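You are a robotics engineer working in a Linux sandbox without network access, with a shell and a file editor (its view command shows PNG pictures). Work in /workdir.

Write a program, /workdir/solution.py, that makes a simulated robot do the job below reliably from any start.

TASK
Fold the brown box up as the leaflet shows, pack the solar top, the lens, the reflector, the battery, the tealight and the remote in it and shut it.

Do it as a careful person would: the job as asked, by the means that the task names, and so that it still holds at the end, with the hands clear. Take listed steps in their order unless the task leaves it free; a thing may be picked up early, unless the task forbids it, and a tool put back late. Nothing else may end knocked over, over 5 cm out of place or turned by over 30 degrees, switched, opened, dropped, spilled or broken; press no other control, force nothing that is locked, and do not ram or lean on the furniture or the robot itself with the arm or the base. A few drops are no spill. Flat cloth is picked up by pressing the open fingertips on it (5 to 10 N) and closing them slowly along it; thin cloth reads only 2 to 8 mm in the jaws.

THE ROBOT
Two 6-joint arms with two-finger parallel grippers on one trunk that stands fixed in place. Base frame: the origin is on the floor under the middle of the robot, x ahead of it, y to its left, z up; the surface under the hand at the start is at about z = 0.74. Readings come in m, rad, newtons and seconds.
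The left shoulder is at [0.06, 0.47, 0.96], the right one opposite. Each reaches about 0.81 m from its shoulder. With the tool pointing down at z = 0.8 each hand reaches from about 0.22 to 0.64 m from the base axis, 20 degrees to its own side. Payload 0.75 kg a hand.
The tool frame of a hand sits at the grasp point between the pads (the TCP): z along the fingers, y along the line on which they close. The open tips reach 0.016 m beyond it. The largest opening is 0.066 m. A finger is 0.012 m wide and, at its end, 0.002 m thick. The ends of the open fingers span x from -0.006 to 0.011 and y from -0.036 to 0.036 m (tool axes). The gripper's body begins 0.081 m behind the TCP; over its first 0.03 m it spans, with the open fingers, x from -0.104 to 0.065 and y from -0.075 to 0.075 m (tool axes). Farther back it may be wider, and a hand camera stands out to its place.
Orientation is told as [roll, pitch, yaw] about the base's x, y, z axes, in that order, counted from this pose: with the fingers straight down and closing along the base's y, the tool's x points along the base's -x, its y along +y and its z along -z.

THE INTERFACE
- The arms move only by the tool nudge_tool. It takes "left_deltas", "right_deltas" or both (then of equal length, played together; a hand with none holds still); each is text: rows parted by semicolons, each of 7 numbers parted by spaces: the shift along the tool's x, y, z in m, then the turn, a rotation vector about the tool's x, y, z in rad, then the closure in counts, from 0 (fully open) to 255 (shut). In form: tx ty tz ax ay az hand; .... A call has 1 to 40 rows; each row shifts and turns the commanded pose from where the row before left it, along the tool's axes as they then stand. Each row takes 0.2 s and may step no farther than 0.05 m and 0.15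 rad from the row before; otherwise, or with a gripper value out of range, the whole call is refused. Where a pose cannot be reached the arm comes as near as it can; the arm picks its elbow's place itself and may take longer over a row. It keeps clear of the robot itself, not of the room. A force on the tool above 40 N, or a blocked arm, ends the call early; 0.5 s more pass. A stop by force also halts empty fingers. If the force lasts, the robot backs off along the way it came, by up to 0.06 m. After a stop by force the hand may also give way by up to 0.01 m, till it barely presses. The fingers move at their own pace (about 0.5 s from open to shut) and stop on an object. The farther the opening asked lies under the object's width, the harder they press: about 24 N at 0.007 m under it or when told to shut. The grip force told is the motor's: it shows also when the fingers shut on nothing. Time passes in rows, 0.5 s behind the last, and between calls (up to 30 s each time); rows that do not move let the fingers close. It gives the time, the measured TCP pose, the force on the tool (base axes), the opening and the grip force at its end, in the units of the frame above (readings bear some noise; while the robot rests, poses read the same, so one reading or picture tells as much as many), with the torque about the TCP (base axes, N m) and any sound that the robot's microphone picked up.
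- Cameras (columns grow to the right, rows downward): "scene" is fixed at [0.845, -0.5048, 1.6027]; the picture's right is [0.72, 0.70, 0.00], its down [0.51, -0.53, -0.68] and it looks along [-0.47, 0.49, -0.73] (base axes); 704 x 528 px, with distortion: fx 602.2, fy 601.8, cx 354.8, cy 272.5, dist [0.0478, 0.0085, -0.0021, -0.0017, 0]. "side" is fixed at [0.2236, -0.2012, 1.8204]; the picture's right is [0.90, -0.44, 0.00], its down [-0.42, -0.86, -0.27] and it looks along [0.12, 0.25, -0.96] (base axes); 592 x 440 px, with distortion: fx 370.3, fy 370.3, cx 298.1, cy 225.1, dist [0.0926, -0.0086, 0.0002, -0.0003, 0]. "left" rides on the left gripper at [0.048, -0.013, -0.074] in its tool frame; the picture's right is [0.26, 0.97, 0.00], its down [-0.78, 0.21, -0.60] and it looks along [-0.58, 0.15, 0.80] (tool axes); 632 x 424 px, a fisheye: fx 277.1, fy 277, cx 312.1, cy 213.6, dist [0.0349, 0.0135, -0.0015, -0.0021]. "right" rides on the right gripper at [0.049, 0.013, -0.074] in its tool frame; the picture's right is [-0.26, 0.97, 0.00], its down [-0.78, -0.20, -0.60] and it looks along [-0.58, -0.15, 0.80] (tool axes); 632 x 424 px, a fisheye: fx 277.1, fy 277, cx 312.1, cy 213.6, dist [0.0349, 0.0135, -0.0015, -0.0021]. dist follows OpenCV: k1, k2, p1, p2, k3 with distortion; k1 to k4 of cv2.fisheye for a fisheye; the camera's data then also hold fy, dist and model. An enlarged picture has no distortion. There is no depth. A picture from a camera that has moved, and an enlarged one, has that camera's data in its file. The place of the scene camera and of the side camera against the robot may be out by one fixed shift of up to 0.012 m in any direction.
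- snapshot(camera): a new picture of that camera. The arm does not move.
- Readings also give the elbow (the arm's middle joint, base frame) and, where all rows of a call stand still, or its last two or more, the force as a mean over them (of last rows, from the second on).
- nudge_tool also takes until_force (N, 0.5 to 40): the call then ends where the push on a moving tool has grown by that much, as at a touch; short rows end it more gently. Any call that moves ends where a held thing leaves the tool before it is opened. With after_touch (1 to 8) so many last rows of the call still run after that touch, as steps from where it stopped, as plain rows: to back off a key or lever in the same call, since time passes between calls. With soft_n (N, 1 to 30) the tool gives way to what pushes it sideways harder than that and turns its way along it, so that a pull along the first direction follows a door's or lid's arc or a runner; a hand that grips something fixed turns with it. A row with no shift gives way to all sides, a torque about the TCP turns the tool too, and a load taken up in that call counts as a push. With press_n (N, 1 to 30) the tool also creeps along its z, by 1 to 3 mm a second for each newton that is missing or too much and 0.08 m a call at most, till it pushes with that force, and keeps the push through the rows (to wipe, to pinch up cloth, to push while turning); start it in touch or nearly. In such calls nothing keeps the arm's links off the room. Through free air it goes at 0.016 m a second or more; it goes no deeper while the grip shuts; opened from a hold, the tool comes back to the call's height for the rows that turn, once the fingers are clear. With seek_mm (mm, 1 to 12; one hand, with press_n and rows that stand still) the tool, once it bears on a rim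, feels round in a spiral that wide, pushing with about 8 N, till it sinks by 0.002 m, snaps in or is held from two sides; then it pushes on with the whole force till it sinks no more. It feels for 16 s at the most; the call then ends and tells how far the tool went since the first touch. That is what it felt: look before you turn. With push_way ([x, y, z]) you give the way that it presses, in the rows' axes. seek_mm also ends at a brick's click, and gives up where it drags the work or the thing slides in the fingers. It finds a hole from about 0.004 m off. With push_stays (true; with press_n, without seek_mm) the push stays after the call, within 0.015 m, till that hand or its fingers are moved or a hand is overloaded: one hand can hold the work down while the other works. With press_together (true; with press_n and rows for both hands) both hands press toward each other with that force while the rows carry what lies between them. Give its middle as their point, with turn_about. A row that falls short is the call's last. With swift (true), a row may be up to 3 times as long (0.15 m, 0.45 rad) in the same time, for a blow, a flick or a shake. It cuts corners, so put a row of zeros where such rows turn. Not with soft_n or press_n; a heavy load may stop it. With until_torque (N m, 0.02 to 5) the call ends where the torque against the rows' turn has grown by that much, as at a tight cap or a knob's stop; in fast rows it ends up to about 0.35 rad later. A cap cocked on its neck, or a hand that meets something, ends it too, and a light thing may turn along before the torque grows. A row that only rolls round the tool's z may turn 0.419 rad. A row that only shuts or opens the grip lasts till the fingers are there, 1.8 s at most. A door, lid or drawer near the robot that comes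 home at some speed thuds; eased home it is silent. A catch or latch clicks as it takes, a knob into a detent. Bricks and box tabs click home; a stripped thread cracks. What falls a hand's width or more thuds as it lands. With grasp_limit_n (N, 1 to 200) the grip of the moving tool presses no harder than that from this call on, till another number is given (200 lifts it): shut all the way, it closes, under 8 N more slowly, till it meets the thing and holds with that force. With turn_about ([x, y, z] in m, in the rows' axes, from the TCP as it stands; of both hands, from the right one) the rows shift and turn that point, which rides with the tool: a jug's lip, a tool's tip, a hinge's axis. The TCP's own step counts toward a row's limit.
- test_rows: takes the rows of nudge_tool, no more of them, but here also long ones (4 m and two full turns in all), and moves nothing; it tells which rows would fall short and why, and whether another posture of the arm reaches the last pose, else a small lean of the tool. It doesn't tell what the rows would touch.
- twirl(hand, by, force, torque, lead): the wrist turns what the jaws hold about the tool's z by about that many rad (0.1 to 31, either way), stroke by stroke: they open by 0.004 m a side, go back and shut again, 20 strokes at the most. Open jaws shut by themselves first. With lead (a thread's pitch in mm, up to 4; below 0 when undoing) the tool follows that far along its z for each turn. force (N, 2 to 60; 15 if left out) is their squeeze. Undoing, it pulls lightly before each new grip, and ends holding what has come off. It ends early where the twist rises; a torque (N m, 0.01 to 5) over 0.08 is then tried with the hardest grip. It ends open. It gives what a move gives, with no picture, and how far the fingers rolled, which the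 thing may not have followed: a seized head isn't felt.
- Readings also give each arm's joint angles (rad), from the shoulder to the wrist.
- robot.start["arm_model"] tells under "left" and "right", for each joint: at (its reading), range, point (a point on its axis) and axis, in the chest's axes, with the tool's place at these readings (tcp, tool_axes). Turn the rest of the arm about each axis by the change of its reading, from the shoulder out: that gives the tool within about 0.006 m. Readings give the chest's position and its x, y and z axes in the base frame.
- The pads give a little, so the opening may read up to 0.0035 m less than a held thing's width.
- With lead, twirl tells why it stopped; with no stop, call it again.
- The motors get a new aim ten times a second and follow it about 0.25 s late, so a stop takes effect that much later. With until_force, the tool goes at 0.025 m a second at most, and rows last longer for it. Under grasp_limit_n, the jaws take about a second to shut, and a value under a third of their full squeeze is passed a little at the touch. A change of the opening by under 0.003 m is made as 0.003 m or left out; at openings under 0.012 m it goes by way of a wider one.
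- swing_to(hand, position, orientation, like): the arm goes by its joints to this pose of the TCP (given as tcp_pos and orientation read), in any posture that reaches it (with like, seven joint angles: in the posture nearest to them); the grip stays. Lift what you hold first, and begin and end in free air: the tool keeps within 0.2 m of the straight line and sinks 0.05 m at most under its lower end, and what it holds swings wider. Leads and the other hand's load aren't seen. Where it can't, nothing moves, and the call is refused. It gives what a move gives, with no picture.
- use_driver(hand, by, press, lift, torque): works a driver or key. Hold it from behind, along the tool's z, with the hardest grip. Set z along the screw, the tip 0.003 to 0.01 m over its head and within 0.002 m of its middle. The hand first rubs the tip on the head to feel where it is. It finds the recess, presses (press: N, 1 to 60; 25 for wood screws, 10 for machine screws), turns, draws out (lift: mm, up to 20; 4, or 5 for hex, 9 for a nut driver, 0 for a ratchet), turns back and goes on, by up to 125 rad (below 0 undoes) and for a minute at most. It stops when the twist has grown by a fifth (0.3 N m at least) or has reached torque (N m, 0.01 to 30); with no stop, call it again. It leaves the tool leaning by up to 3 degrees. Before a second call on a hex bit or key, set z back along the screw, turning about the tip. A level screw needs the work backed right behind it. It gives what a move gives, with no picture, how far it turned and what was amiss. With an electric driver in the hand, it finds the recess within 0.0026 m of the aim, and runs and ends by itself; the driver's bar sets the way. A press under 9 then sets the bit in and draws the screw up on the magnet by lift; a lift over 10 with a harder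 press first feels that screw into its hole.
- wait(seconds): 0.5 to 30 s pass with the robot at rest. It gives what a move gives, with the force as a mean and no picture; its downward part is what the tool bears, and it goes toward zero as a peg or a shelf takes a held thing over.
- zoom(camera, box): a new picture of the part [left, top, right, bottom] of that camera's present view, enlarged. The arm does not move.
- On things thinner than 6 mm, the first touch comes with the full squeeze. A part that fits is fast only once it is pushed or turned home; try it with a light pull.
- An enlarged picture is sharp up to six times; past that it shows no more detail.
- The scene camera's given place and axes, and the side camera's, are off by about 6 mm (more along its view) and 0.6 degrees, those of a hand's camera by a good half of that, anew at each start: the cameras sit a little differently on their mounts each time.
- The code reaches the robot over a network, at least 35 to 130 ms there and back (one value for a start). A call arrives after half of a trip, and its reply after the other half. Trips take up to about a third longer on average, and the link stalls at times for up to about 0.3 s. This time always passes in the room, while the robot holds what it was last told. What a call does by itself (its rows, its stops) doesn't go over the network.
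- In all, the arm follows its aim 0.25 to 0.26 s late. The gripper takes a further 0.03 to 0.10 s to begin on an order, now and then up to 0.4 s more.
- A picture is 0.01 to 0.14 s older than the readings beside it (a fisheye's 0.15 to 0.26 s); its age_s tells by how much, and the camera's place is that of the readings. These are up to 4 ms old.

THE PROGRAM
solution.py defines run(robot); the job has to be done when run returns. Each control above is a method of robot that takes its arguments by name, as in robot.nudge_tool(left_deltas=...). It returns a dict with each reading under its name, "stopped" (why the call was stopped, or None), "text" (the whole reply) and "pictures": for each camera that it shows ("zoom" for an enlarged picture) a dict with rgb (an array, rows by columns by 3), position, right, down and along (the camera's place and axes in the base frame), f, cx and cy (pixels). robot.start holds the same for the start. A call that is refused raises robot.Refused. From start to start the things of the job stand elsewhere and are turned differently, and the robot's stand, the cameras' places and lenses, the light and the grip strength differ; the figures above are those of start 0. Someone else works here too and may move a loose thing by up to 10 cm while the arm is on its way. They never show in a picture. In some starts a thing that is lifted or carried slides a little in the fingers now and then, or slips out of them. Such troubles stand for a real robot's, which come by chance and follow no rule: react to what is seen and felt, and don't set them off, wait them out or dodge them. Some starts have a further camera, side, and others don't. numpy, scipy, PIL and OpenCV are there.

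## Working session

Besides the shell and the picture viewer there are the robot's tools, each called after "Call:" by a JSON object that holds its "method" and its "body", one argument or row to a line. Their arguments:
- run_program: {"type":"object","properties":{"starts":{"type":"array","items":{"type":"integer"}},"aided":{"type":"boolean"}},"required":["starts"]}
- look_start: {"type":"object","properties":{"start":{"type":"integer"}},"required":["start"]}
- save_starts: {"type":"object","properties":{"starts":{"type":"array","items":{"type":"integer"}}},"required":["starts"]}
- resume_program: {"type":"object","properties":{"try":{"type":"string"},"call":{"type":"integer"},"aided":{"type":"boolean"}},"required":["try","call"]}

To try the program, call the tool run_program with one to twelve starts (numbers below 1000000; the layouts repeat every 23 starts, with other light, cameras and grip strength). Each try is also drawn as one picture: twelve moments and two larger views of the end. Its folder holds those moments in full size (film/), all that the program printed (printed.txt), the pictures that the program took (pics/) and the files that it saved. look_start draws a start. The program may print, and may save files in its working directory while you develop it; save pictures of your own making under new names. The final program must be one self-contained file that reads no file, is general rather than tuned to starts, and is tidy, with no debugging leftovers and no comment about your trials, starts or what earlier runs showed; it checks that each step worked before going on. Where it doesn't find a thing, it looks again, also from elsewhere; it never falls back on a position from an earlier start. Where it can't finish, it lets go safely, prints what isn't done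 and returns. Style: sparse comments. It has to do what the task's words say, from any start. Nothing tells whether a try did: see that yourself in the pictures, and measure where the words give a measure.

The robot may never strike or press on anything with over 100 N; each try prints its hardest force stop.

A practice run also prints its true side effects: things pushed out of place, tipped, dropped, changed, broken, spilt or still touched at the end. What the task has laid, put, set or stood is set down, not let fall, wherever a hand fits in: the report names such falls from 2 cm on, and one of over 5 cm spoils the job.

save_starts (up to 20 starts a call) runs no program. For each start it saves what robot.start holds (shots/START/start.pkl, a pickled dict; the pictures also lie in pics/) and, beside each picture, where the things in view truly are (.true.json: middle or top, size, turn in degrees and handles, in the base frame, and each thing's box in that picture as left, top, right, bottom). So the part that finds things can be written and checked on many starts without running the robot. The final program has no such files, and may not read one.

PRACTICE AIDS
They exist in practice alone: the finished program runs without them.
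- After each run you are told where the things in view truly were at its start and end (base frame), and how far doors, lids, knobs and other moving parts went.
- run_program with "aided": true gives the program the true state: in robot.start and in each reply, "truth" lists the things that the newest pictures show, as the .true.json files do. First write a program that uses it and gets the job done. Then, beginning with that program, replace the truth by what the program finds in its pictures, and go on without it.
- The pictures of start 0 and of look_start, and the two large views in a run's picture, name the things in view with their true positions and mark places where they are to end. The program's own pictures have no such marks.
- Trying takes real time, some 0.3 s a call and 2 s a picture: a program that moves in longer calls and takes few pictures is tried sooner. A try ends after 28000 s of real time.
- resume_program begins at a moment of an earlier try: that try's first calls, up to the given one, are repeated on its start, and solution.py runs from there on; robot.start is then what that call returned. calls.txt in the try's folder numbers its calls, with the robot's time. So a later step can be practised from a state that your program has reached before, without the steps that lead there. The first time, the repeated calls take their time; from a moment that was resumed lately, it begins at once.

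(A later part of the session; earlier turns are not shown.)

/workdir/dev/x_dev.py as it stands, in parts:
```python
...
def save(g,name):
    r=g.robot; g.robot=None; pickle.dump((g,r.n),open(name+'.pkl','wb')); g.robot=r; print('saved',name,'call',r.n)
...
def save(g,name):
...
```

View /workdir/runs/077_start112/film.png

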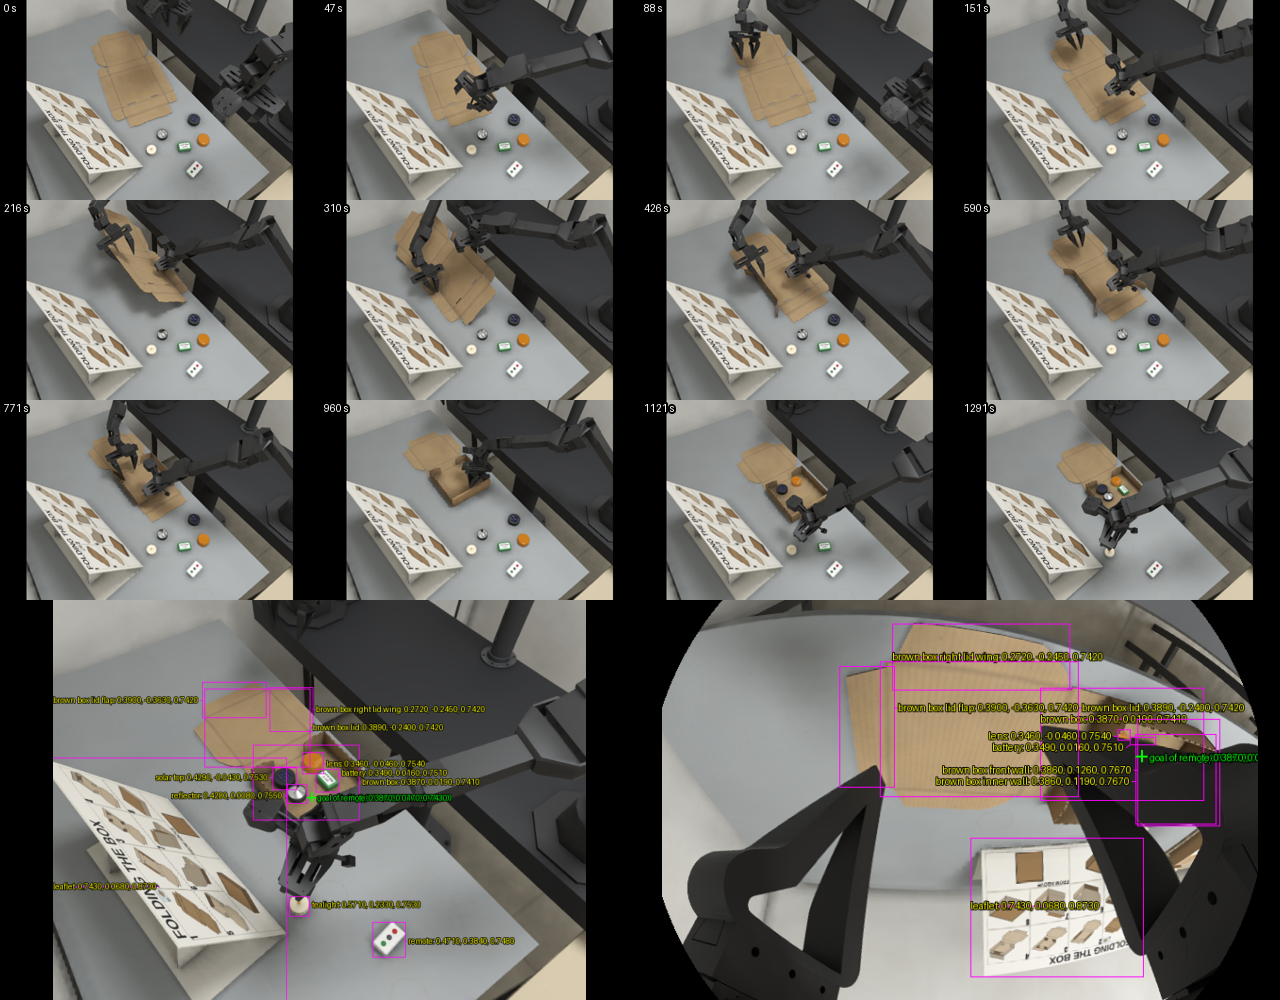

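```bash
cd /workdir
cat runs/077_start112/printed.txt; tail -70 runs/077_start112/calls.txt | cut -c1-220; ls runs/077_start112/pics | tail -30
```

```text
Stopped: could not pack the tealight. Not done: pack the things, fold the wings and the flap, shut the lid
559 1177.8 s nudge_tool
560 1179.4 s nudge_tool
561 1181.8 s nudge_tool
562 1185.0 s nudge_tool
563 1186.2 s nudge_tool
564 1187.0 s nudge_tool
565 1187.8 s nudge_tool
566 1188.6 s nudge_tool
567 1189.4 s nudge_tool
568 1190.6 s wait
569 1190.7 s snapshot
570 1192.2 s nudge_tool
571 1194.0 s nudge_tool
572 1200.4 s nudge_tool
573 1201.6 s wait
574 1201.7 s snapshot
575 1207.8 s nudge_tool
576 1209.0 s nudge_tool
577 1209.8 s nudge_tool
578 1210.7 s nudge_tool
579 1211.5 s nudge_tool
580 1212.3 s nudge_tool
581 1213.5 s wait
582 1213.6 s snapshot
583 1215.1 s nudge_tool
584 1216.9 s nudge_tool
585 1222.9 s nudge_tool
586 1224.1 s wait
587 1224.2 s snapshot
588 1230.3 s nudge_tool
589 1231.5 s nudge_tool
590 1232.3 s nudge_tool
591 1233.1 s nudge_tool
592 1233.9 s nudge_tool
593 1234.7 s nudge_tool
594 1235.9 s wait
595 1236.0 s snapshot
596 1237.5 s nudge_tool
597 1239.3 s nudge_tool
598 1245.3 s nudge_tool
599 1246.5 s wait
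600 1246.7 s snapshot
601 1252.8 s nudge_tool
602 1254.0 s nudge_tool
603 1254.8 s nudge_tool
604 1255.6 s nudge_tool
605 1256.4 s nudge_tool
606 1257.2 s nudge_tool
607 1258.4 s wait
608 1258.5 s snapshot
609 1260.0 s nudge_tool
610 1260.8 s nudge_tool
611 1261.7 s nudge_tool
612 1263.2 s nudge_tool
613 1265.4 s nudge_tool
614 1271.4 s nudge_tool
615 1272.6 s wait
616 1272.7 s snapshot
617 1278.8 s nudge_tool
618 1280.1 s nudge_tool
619 1280.9 s nudge_tool
620 1281.8 s nudge_tool
621 1282.5 s nudge_tool
622 1283.4 s nudge_tool
623 1284.5 s wait
624 1284.6 s snapshot
625 1286.2 s nudge_tool
626 1288.0 s nudge_tool
627 1290.2 s nudge_tool
628 1291.4 s nudge_tool
558_left.json
558_left.png
574_left.json
574_left.png
581_left.json
581_left.png
588_left.json
588_left.png
603_left.json
603_left.png
610_left.json
610_left.png
626_left.json
626_left.png
631_left.json
631_left.png
639_left.json
639_left.png
644_left.json
644_left.png
652_left.json
652_left.png
658_left.json
658_left.png
666_left.json
666_left.png
674_left.json
674_left.png
682_left.json
682_left.png
```

```bash
cd /workdir && cat dev/a_ypack.py dev/a_xitems.py
```

```text
def hand_points(gap):
    """Points on the outside of the fingers, the rail and the cameras, in the tool's frame."""
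    fingers = [(x, side * (gap / 2 + y), .016 - .065 * t) for t in np.linspace(0, 1, 8) for side in (-1, 1)
               for x in (.001 - .028 * t, .006, .011 + .018 * t) for y in (.008 * t, .002 + .025 * t)]
    return np.vstack([fingers, HAND_BODY])


def clearance(points, obstacles):
    """The least distance of the points from (frame, length, width, height) blocks, which are round where as long as wide."""
    least = 1
    for P, length, width, height in obstacles:
        x, y, z = apply(inv(P), points).T
        aside = np.hypot(x, y) - length / 2 if length == width else np.maximum(abs(x) - length / 2, abs(y) - width / 2)
        least = min(least, np.maximum(aside, z - height).min())
    return least


def tray_walls(B):
    return [(B @ shift(x, y, 0), length, width, .054) for x, y, length, width in
            ((.1015, 0, .006, .213), (-.1015, 0, .006, .213), (0, .103, .203, .01), (0, -.103, .203, .006))]


def plan_grasp(arm, item, P, Q, obstacles):
    """The poses that take the item at P and set it down at Q (frames under the item, x along it)."""
    points, found = hand_points(item.opening), []
    for lean in 15, 5, 22, 30, 38:
        held = tool_at(rot(Y, lean) @ rot(Z, 180) @ DOWN, [0, 0, .0075])
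        for spin in range(0, 360, 180 if item.length > item.width else 15):
            take, put = P @ turn(Z, spin) @ held, Q @ held
            joints = [arm.solve(shift(0, 0, z) @ T) for T in (take, put) for z in (-.01, .08)]
            if all(q is not None and q[1] < 1.1 for q in joints):
                x, _, z = (apply(take, points) - P[:3, 3]).T
                tight = sum(max(.006 - clearance(apply(T, points), obstacles), 0) for T in (take, put))
                overhang = max((x - .5 * z).max() - .02, 0) * (P[0, 3] > .5)
                twist = np.abs(joints[0] - joints[2])[3:].max() + np.abs(joints[0] - arm.aim)[3:].max()
                found.append((abs(lean - 15) + 6 * twist + 3000 * tight + 1000 * overhang, take, put))
    if not found:
        raise Trouble('a thing lies out of reach')
    return min(found, key=lambda grasp: grasp[0])[1:]


def hover_over(rig, arm, take, gap):
    T = take @ shift(0, 0, -.03)
    way = to_vector(inv(arm.goal) @ T)
    if np.linalg.norm(way[:3]) > .02 or np.linalg.norm(way[3:]) > .2:
        if arm.goal[2, 3] < TABLE + .09:
            rig.move({arm: [shift(0, 0, .05) @ arm.goal]})
        rig.travel({arm: (shift(0, 0, .06) @ T, OPEN)})
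    rig.move({arm: [(T, gap)]}, step=.02)
    rig.settle([arm], .002)


def grasp(rig, arm, item, take):
    """Goes down and shuts the fingers. True where the item is between them."""
    rig.move({arm: [(take @ shift(0, 0, -.025), item.opening), take]}, step=.01)
    if (arm.now - take)[2, 3] < .008:
        rig.settle([arm], .002, 2)
        rig.move({arm: [(take, 0), take, take]})
        if item.fills(arm.opening):
            return True
    rig.move({arm: [(take, item.opening), take, shift(0, 0, .08) @ take]}, step=.02)
    return False


def bring(rig, arm, take, put, B):
    """Carries what the hand holds low over the table, and higher only over the tray."""
    way = [shift(0, 0, .04) @ take]
    before, after = (apply(inv(B), T[:3, 3])[1] for T in (take, put))
    if before > .19:
        way.append(shift(0, 0, .04) @ take @ from_vector(to_vector(inv(take) @ put) * (before - .175) / (before - after)))
    rig.move({arm: way + [shift(0, 0, .034) @ way[-1], shift(0, 0, .072) @ put]}, step=.02)


def set_down(rig, arm, item, put):
    """Lowers what the hand holds and lets it go. True where it was still there."""
    rig.move({arm: [shift(0, 0, .03) @ put]}, step=.015)
    rig.settle([arm], .002)
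    rig.move({arm: [put, arm.pushing(put, -2 * Z)]}, step=.008)
    held = item.fills(arm.opening)
    rig.move({arm: [(put, item.width + .007), put, put, shift(0, 0, .08) @ put]}, step=.015)
    return held


class Item:
    """A thing to pack: its size, its place in the box, and how its side and the patches on its top look.

    A look is (light, red against blue, green against both) as logarithms, counted from the table's.
    A patch is (place along the item, length, width, look); things as long as wide are round.
    """

    def __init__(self, size, slot, side, top, *patches):
        self.length, self.width, self.height = size
        self.slot, self.side, self.patches = slot, side, [(0, *size[:2], top), *patches]
        self.opening = min(self.width + .015, OPEN)

    def fills(self, gap):
        return abs(gap - self.width + .002) < .006

    @staticmethod
    def covers(xy, along, length, width):
        x, y = abs(xy[..., 0] - along), abs(xy[..., 1])
        return np.hypot(x, y) < length / 2 if length == width else (x < length / 2) & (y < width / 2)

    def render(self, eye, pixel, ground):
        """Its picture in the plane of its top as seen from the eye (told from its foot), and a mask that takes in some ground."""
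        s = np.arange(-int(.056 / pixel), int(.056 / pixel) + 1) * pixel
        xy = np.stack(np.meshgrid(s, s), -1)
        image, mask = np.full((len(s), len(s), 3), ground, np.float32), np.zeros((len(s), len(s)), np.float32)
        for z in np.linspace(0, self.height, 6):
            level = eye[:2] + (xy - eye[:2]) * (eye[2] - z) / (eye[2] - self.height)
            image[self.covers(level, 0, self.length, self.width)] = self.side
            mask[self.covers(level, 0, self.length + .011, self.width + .011)] = 1
        for *shape, look in self.patches:
            image[self.covers(xy, *shape)] = look
        return cv2.GaussianBlur(image * LOOK_WEIGHTS, (0, 0), .0007 / pixel), mask / mask.sum()


LOOK_WEIGHTS, CARD_LOOK = np.float32([1, 3, 3]), (-.25, .45, .04)
ITEMS = {'solar top': Item((.052, .052, .019), (.04, -.062), (-1.5, 0, 0), (-.85, 0, 0), (0, .035, .035, (-.8, -.28, -.13))),
         'lens': Item((.051, .051, .019), (-.04, -.062), (-.25, 1.5, .33), (-.1, 1.5, .33)),
         'reflector': Item((.044, .044, .024), (.04, -.006), (-1.2, 0, 0), (-.8, 0, 0), (0, .0405, .0405, (.35, .04, 0))),
         'battery': Item((.052, .034, .016), (-.04, -.002), (-.55, -.05, .55), (-.3, -.08, .55), (0, .041, .023, (.45, .05, 0))),
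         'tealight': Item((.038, .038, .017), (-.04, .052), (.05, .25, .04), (.45, .19, .03), (0, .006, .006, (.1, .6, .14))),
         'remote': Item((.058, .034, .015), (.04, .053), (0, .04, 0), (.5, .04, 0), (-.016, .01, .01, (-.1, .9, -.4)),
                        (0, .01, .01, (-.3, 0, 0)), (.016, .01, .01, (-.3, -.1, .45)))}


def match_item(view, item, near, reach, pixel=.001, ground=(0, 0, 0)):
    """The best likeness (up to 1) of the item within reach of a place, and its frame there."""
    looks = np.float32(np.log(view.colour) @ [[1 / 3, 1, -.5], [1 / 3, 0, 1], [1 / 3, -1, -.5]]) * LOOK_WEIGHTS
    count = int(reach / pixel) + int(.056 / pixel)
    s = np.arange(-count, count + 1) * pixel
    plane = np.stack(np.meshgrid(s, s, item.height), -1)[:, :, 0]

    def mean(image, weights):
        return cv2.matchTemplate(np.ascontiguousarray(image), weights, cv2.TM_CCORR)

    def match(degrees):
        P = near @ turn(Z, degrees)
        seen = cv2.remap(looks, np.float32(view.project(apply(P, plane))), None, cv2.INTER_LINEAR, borderValue=(-3, 0, 0))
        image, mask = item.render(apply(inv(P), view.T[:3, 3]), pixel, ground)
        level, levels = np.tensordot(mask, image, 2), np.dstack([mean(seen[..., k], mask) for k in range(3)])
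        image, off = np.float32(image - level), levels - level
        off[..., 0] = np.minimum(off[..., 0] + .8, 0)
        spread = mean((seen ** 2).sum(2), mask) - (levels ** 2).sum(2) + np.tensordot(mask, image ** 2, 2).sum()
        _, best, _, place = cv2.minMaxLoc(2 * mean(seen, image * mask[..., None]) / (spread + (off ** 2).sum(2)))
        return best, degrees, P @ shift(np.subtract(place, int(reach / pixel)) * pixel, 0)

    found = max(map(match, range(0, 360, 20) if item.length > item.width else [0]))
    if item.length > item.width:
        found = max([found, *(match(found[1] + degrees) for degrees in (-8, -4, 4, 8))])
    return found[0], found[2]
```

```bash
cd /workdir && cat dev/b_job.py | sed -n 1,400p
```

```text
def viewpoint(x, y, height, heading, tilt):
    return pose(rot(Z, heading) @ rot(Y, -tilt) @ DOWN, (x, y, TABLE + height))


LOW_STANDS = viewpoint(-.13, .11, .2, -70, 4), viewpoint(-.14, -.3, .2, 26, 15)
HIGH_STANDS = viewpoint(-.14, .16, .29, -71, 14), viewpoint(-.14, -.33, .29, 25, 14)
LID_STANDS = viewpoint(-.17, .08, .17, -35, 15), viewpoint(-.15, -.32, .29, 56, 25)
TABLE_VIEWS = [viewpoint(.4, .42, .24, -60, 15), viewpoint(.44, .19, .28, 35, 0), viewpoint(.44, .31, .28, 35, 0), viewpoint(.31, .2, .25, -80, -5)]
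CALIBRATION = [(60, 25, 0, (.36, .1, .9)), (90, 45, 0, (.40, .02, .84)), (0, 30, 10, (.3, .05, .88)), (-30, 20, -10, (.3, 0, .92)),
               (120, 35, 20, (.5, .1, .87)), (160, 30, 10, (.5, .12, .92)), (90, 10, -15, (.4, .12, .85)), (45, 10, 20, (.38, .08, .86))]
PLATFORM = shift(0, 0, TABLE), .37, 1.4, .1


class Job:
    """The steps of the task, and what is known of the box (its frame B and its creases' angles) and of the things to pack."""

    def __init__(self, robot):
        self.rig, self.B, self.angles = Rig(robot), None, dict(FLAT)
        self.seen, self.packed, self.holding = {}, {}, None

    def find_blank(self):
        rig = self.rig
        views = [rig.view(rig.robot.start, camera) for camera in rig.robot.start['pictures']]
        self.B = search_box(views, shift(.45, 0, TABLE), FLAT, (), .24, range(0, 360, 10), .02)
        for _ in range(2):
            if self.calibrate():
                return self.survey()
        raise Trouble('the blank is not to be seen')

    def calibrate(self):
        """Looks at the flat blank from several poses, to learn where the hands and their cameras truly are."""
        rig, sightings, x, first, misfit = self.rig, [], np.zeros(39), self.B, np.inf
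        aside = {arm: pose(DOWN, [.3, side * .42, TABLE + .26]) for arm, side in zip(rig.arms, (1, -1))}
        rig.travel({arm: (T, OPEN) for arm, T in aside.items()})
        for arm, side in zip(rig.arms, (1, -1)):
            for i, (heading, lean, tilt, place) in enumerate(CALIBRATION):
                R = rot(X, -side * lean) @ rot(Y, -tilt) @ rot(Z, -side * heading) @ DOWN
                T = pose(R, np.multiply(place, [1, side, 1]) - [0, .1 * (side < 0), 0])
                rig.move({arm: [T]}) if i else rig.travel({arm: T})
                view = rig.look(arm.name)
                record(rig, [view], 'cal')  # note(
                seen = search_box([view], self.B, FLAT, (), .06, range(-12, 13, 3), .01) if i < 2 else self.B
                camera, information, count = sight_blank(view, inv(seen) @ view.T)
                if count > 40:
                    sightings.append((arm, view.q, camera, whitener(information)))
                    x, self.B, misfit = calibrate(rig.arms, sightings, first, x)
                print(arm.name, count, round(misfit, 2), 1000 * self.B[:2, 3])  # note(
            rig.move({arm: [aside[arm]]})
        return misfit < 2 and all(sum(sighting[0] is arm for sighting in sightings) > 4 for arm in rig.arms)

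    def look_from(self, stands):
        rig, middle = self.rig, np.clip(self.B[:2, 3], [.37, -.13], [.48, .22])
        rig.travel({arm: (shift(middle, 0) @ T, arm.gap if self.holding else OPEN) for arm, T in zip(rig.arms, stands)})
        return [rig.look('left'), rig.look('right', 0)]

    def survey(self, moved=()):
        """Looks at the box with both hands' cameras, and again from elsewhere if it isn't as expected."""
        lid_moved = 'back wall' in moved
        views = self.look_from(HIGH_STANDS) + self.look_from(LID_STANDS) if lid_moved else self.look_from(LOW_STANDS)
        B, angles, quality = track(views, self.B, self.angles, moved)
        report(self, views, B, angles, quality)  # note(
        if quality < (.5 if lid_moved else .72):
            views += self.look_from(LOW_STANDS if lid_moved else HIGH_STANDS)
            B, angles, quality = track(views, self.B, self.angles, moved, [crease for crease in FLAT if crease not in (*FRONT[1:], 'lid')])
            report(self, views, B, angles, quality)  # note(
        if quality < .5:
            raise Trouble('the box is not to be made out')
        self.B = B
        self.angles.update(angles)

    def until(self, what, done, act, moved=(), station=None, tries=3, needed=True):
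        """Acts, with the box at its station, and looks at the creases that should have moved, till they are as they should be."""
        for _ in range(tries):
            if done():
                return
            if station:
                self.bring_box(*station)
            tag(self, what, _)  # note(
            try:
                act()
            except Trouble as trouble:
                print(f'While {what}: {trouble}')
                self.stand_clear()
            self.survey(moved)
        if needed and not done():
            raise Trouble(what + ' did not work')

    def bring_box(self, x, y, distance):
        G, move = shift(x, y, TABLE), carry if self.angles['front wall'] > 80 else drag

        def there(slack=1):
            off = to_vector(inv(G) @ self.B) / slack
            return np.linalg.norm(off[:2]) < distance and abs(np.degrees(off[5])) < 3

        def act():
            move(self.rig, self.B, G)
            self.B = self.B @ from_vector(.9 * to_vector(inv(self.B) @ G))

        self.until('moving the box', there, act, tries=5, needed=False)
        if not there(3):
            raise Trouble('the box cannot be brought into reach')

    @staticmethod
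    def misread(arm):
        """The room to add where the robot takes that hand to be nearer to its platform than it is."""
        T = pose(DOWN, (.25, 0, .8))
        return .7 * np.clip((T - arm.forward(arm.reach(T)))[0, 3], 0, .018)

    def fold_sides(self):
        rig, angles = self.rig, self.angles
        for_rim = {-1: (.412 + self.misread(rig.left), -.083, .008), 1: (.395, -.083, .008)}
        for sx in ENDS:
            side, other = f'{ENDS[sx]} side', f'{ENDS[-sx]} side'
            self.until(f'creasing the {side}', lambda: angles[side] > 4.5, lambda: crease_side(rig, self.B, sx, angles[other] < 4.5),
                       [side], for_rim[-sx], needed=False)
        for sx in 1, -1:
            side, ears = f'{ENDS[sx]} side', [f'{ENDS[sx]} {end} ear' for end in ('front', 'back')]
            self.until(f'folding the {side} up', lambda: angles[side] > 78, lambda: fold_side(rig, self.B, sx, max(angles[side], 9), 162),
                       [side, *ears], for_rim[sx], 4)

    def fold_ears(self):
        for sy, end in (1, 'front'), (-1, 'back'):
            ears = {sx: f'{ENDS[sx]} {end} ear' for sx in ENDS}

            def out():
                return {sx: self.angles[ear] for sx, ear in ears.items() if self.angles[ear] < 70}

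            self.until(f'folding the {end} ears in', lambda: not out(), lambda: fold_ears(self.rig, self.B, sy, out(), 158),
                       list(ears.values()), (.394, -.089, .012))

    def fold_front(self):
        rig, angles, wall = self.rig, self.angles, ['front wall']

        def roll():
            if angles['front wall'] < 20:
                self.bring_box(.408 + self.misread(rig.right), -.092, .009)
                self.until('creasing the front wall', lambda: angles['front wall'] > 4, lambda: crease_front(rig, self.B), wall, needed=False)
            roll_front(rig, self.B, [angles[crease] for crease in FRONT])

        def upright():
            return angles['front wall'] > 80 and angles['wall top'] > 70

        for _ in range(3):
            self.until('folding the front wall', upright, roll, wall)
            for press in press_front, seat_front:
                self.until('seating the tabs', lambda: rig.clicks >= 2 or not upright(), lambda: press(rig, self.B), wall, tries=1, needed=False)
        if not upright():
            raise Trouble('the front wall does not stay folded')

    def find(self, name):
        """Where an item lies: on the table, or else in the tray."""
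        rig, arm = self.rig, self.rig.left
        for T in TABLE_VIEWS:
            if name in self.seen:
                return True
            rig.travel({arm: (T, OPEN)})
            view = rig.look('left')
            record(rig, [view], 'items')  # note(
            for other in set(ITEMS) - set(self.seen) - set(self.packed):
                matches = [match_item(view, ITEMS[other], shift(x, y, TABLE), .05, .002)
                           for x in np.arange(.25, .7, .1) for y in np.arange(.12, .55, .1)]
                likeness, P = max([m for m in matches if np.abs(apply(inv(self.B), m[1][:3, 3])[:2]).max() > .12], key=lambda m: m[0])
                print('  sees', other, round(likeness, 2), P[:2, 3].round(3))  # note(
                if likeness > .54:
                    self.seen[other] = P
        if name not in self.seen:
            matches = [match_item(view, ITEMS[name], self.B @ shift(x, y, CARD), .015, .002, CARD_LOOK)
                       for x in np.arange(-.075, .08, .03) for y in np.arange(-.075, .08, .03)]
            free = [m for m in matches if all(np.linalg.norm((m[1] - Q)[:2, 3]) > .03 for Q in self.packed.values())]
            likeness, P = max(free, key=lambda m: m[0])
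            if likeness > .45:
                self.seen[name] = P
        return name in self.seen

    def plan(self, name):
        item = ITEMS[name]
        others = [(P, ITEMS[n].length, ITEMS[n].width, ITEMS[n].height + .005) for n, P in {**self.seen, **self.packed}.items() if n != name]
        return plan_grasp(self.rig.left, item, self.seen[name], self.slot(name), others + tray_walls(self.B) + [PLATFORM])

    def slot(self, name):
        return self.B @ pose(rot(Z, 90), (*ITEMS[name].slot, CARD))

    def aim_at(self, name):
        """Brings the hand just over an item, looking till it is sure of its place. Gives the poses to take and put it, or None."""
        rig, arm = self.rig, self.rig.left
        take, put = self.plan(name)
        for _ in range(4):
            hover_over(rig, arm, take, OPEN)
            view, P = rig.look('left'), self.seen[name]
            record(rig, [view], name)  # note(
            likeness, P = match_item(view, ITEMS[name], P, .03, .001, CARD_LOOK if P[2, 3] > TABLE + CARD / 2 else (0, 0, 0))
            print('  close', name, round(likeness, 2), 1000 * (P - self.seen[name])[:2, 3])  # note(
            if likeness < .45:
                break
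            self.seen[name] = P
            take, put = self.plan(name)
            off = to_vector(inv(arm.goal) @ take @ shift(0, 0, -.03))
            if np.linalg.norm(off[:3]) < .008 and np.linalg.norm(off[3:]) < .2:
                return take, put
        rig.move({arm: [shift(0, 0, .07) @ arm.goal]})

    def put_in(self, name):
        rig, arm, item = self.rig, self.rig.left, ITEMS[name]
        poses = self.find(name) and self.aim_at(name)
        self.seen.pop(name, None)
        if not poses or not grasp(rig, arm, item, poses[0]):
            return False
        take, put = poses
        self.holding = item, take
        bring(rig, arm, take, put, self.B)
        if item.fills(arm.opening):
            view = rig.look('left')
            B, _, quality = fit_box([view], self.B, self.angles, spans=(.008, .005, .003, .003))
            record(rig, [view], 'over'); print('  over', round(quality, 2), 1000 * (B - self.B)[:2, 3])  # note(
            if quality < .5 or np.linalg.norm((B - self.B)[:2, 3]) > .012:
                put = inv(self.B) @ put
                self.survey()
                put = self.B @ put
                rig.travel({arm: shift(0, 0, .09) @ put})
        if item.fills(arm.opening) and set_down(rig, arm, item, put):
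            self.packed[name] = self.slot(name)
        else:
            self.seen.clear()
        self.holding = None
        report_item(self, name)  # note(
        return name in self.packed

    def pack(self):
        self.bring_box(.39, .02, .012)
        for name in ITEMS:
            for _ in range(5):
                tag(self, name, _)  # note(
                if self.put_in(name):
                    break
            else:
                raise Trouble(f'could not pack the {name}')
        self.survey()

    def fold_lid(self):
        rig, angles, station = self.rig, self.angles, (.402, .19, .018)
        self.bring_box(.4, .183, .008)
        for sx in 1, -1:
            wing = f'{ENDS[sx]} wing'
            self.until(f'creasing the {wing}', lambda: angles[wing] > 10, lambda: raise_wing(rig, self.B, sx), [wing], station)
            self.until(f'folding the {wing} in', lambda: angles[wing] > 92, lambda: fold_wing(rig, self.B, sx, angles[wing], 174), [wing], station, 4)
        self.until('folding the flap in', lambda: angles['flap'] > 49, lambda: fold_flap(rig, self.B, angles['flap'], 103), ['flap'], station)

    def shut(self):
        rig, angles = self.rig, self.angles

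        def lid():
            return angles['back wall'] + angles['lid']

        def act():
            shut_lid(rig, self.B, min(lid() - 5, 60))
            angles.update({'near wing': 90, 'far wing': 90, 'flap': 88})

        self.until('raising the lid', lambda: lid() > 30, lambda: raise_lid(rig, self.B), ['back wall'], (.4, .19, .022))
        press_front(rig, self.B)
        self.until('shutting the lid', lambda: lid() > 174 and angles['flap'] > 45, act, ['back wall', 'flap'], tries=2)

    def stand_clear(self):
        """Sets down what the left hand carries, and lifts both hands away open."""
        rig = self.rig
        if self.holding:
            item, take = self.holding
            rig.move({rig.left: [shift(0, 0, .08) @ take]})
            set_down(rig, rig.left, item, take)
        for arm in rig.arms:
            T = arm.now
            rig.move({arm: [(T, max(arm.gap, .03)), T, T @ shift(0, 0, -max(TABLE + .17 - T[2, 3], 0))]}, step=.015)


def run(robot):
    job = Job(robot)
    steps = [('find the blank', job.find_blank), ('fold the sides up', job.fold_sides), ('fold the ears in', job.fold_ears),
             ('fold and lock the front wall', job.fold_front), ('pack the things', job.pack),
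             ('fold the wings and the flap', job.fold_lid), ('shut the lid', job.shut)]
    try:
        while steps:
            steps[0][1]()
            steps.pop(0)
    except (Trouble, robot.Refused) as trouble:
        print(f'Stopped: {trouble}. Not done:', ', '.join(name for name, _ in steps))
        try:
            job.stand_clear()
        except (Trouble, robot.Refused) as trouble:
            print(f'Could not clear the hands: {trouble}')
    else:
        print('The box is folded, packed and shut.')
```

```bash
cd /workdir && python3 -c "
from PIL import Image
ns=[603,610,626,631,639,644,652,658,666,674,682]
import os
ims=[Image.open(f'runs/077_start112/pics/{n}_left.png').convert('RGB').resize((421,283)) for n in ns]
W=Image.new('RGB',(421*3,283*4))
for i,im in enumerate(ims): W.paste(im,(421*(i%3),283*(i//3)))
W.save('/tmp/m112.png')
"
```

```text
(no output)
```

View /tmp/m112.png

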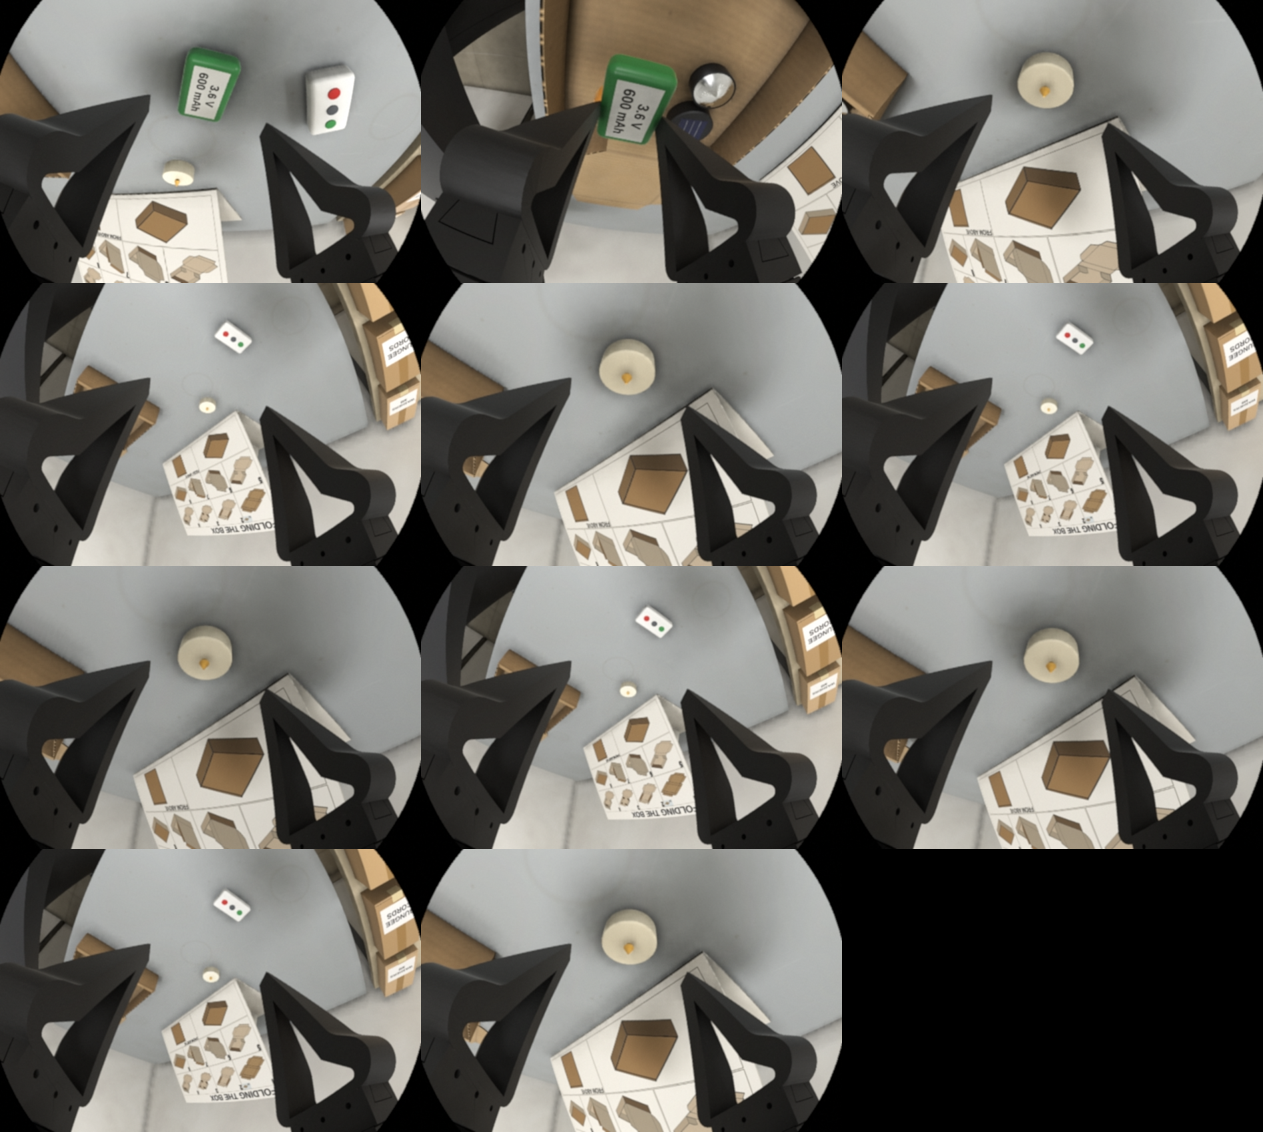

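```bash
cd /workdir && ls runs/077_start112 runs/077_start112/film; cat runs/077_start112/pics/639_left.json; cat dev/mk.sh dev/final.sh; cat dev/x40.py
```

```text
runs/077_start112:
calls.txt
film
film.png
pics
printed.txt
solution.py

runs/077_start112/film:
00_0s.png
01_47s.png
02_88s.png
03_151s.png
04_216s.png
05_310s.png
06_426s.png
07_590s.png
08_771s.png
09_960s.png
10_1121s.png
11_1291s.png
{"position": [0.5154, 0.2884, 0.8582], "right": [0.7644, 0.6436, -0.0362], "down": [0.4188, -0.4531, 0.787], "along": [0.49, -0.6168, -0.616], "f": 277.1, "cx": 312.1, "cy": 213.6, "fy": 277.0, "dist": [0.0349, 0.0135, -0.0015, -0.0021], "model": "fisheye", "age_s": 0.187}#!/bin/bash
cd /workdir/dev; cat a_*.py b_*.py x_dev.py "$@" > ../solution.py; python3 -c "import ast;ast.parse(open('../solution.py').read())"
#!/bin/bash
cd /workdir/dev; cat 0_head.py a_*.py b_*.py | grep -v 'note(' > ../solution.py; python3 -m pyflakes ../solution.py 2>/dev/null; python3 -c "import ast;ast.parse(open('../solution.py').read())"; wc -l ../solution.py
def run(robot):
    def f():
        job=Job(Spy(robot))
        job.find_blank(); job.fold_sides(); job.fold_ears(); job.fold_front(); job.pack(); job.fold_lid(); job.shut()
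    guarded(f)
```

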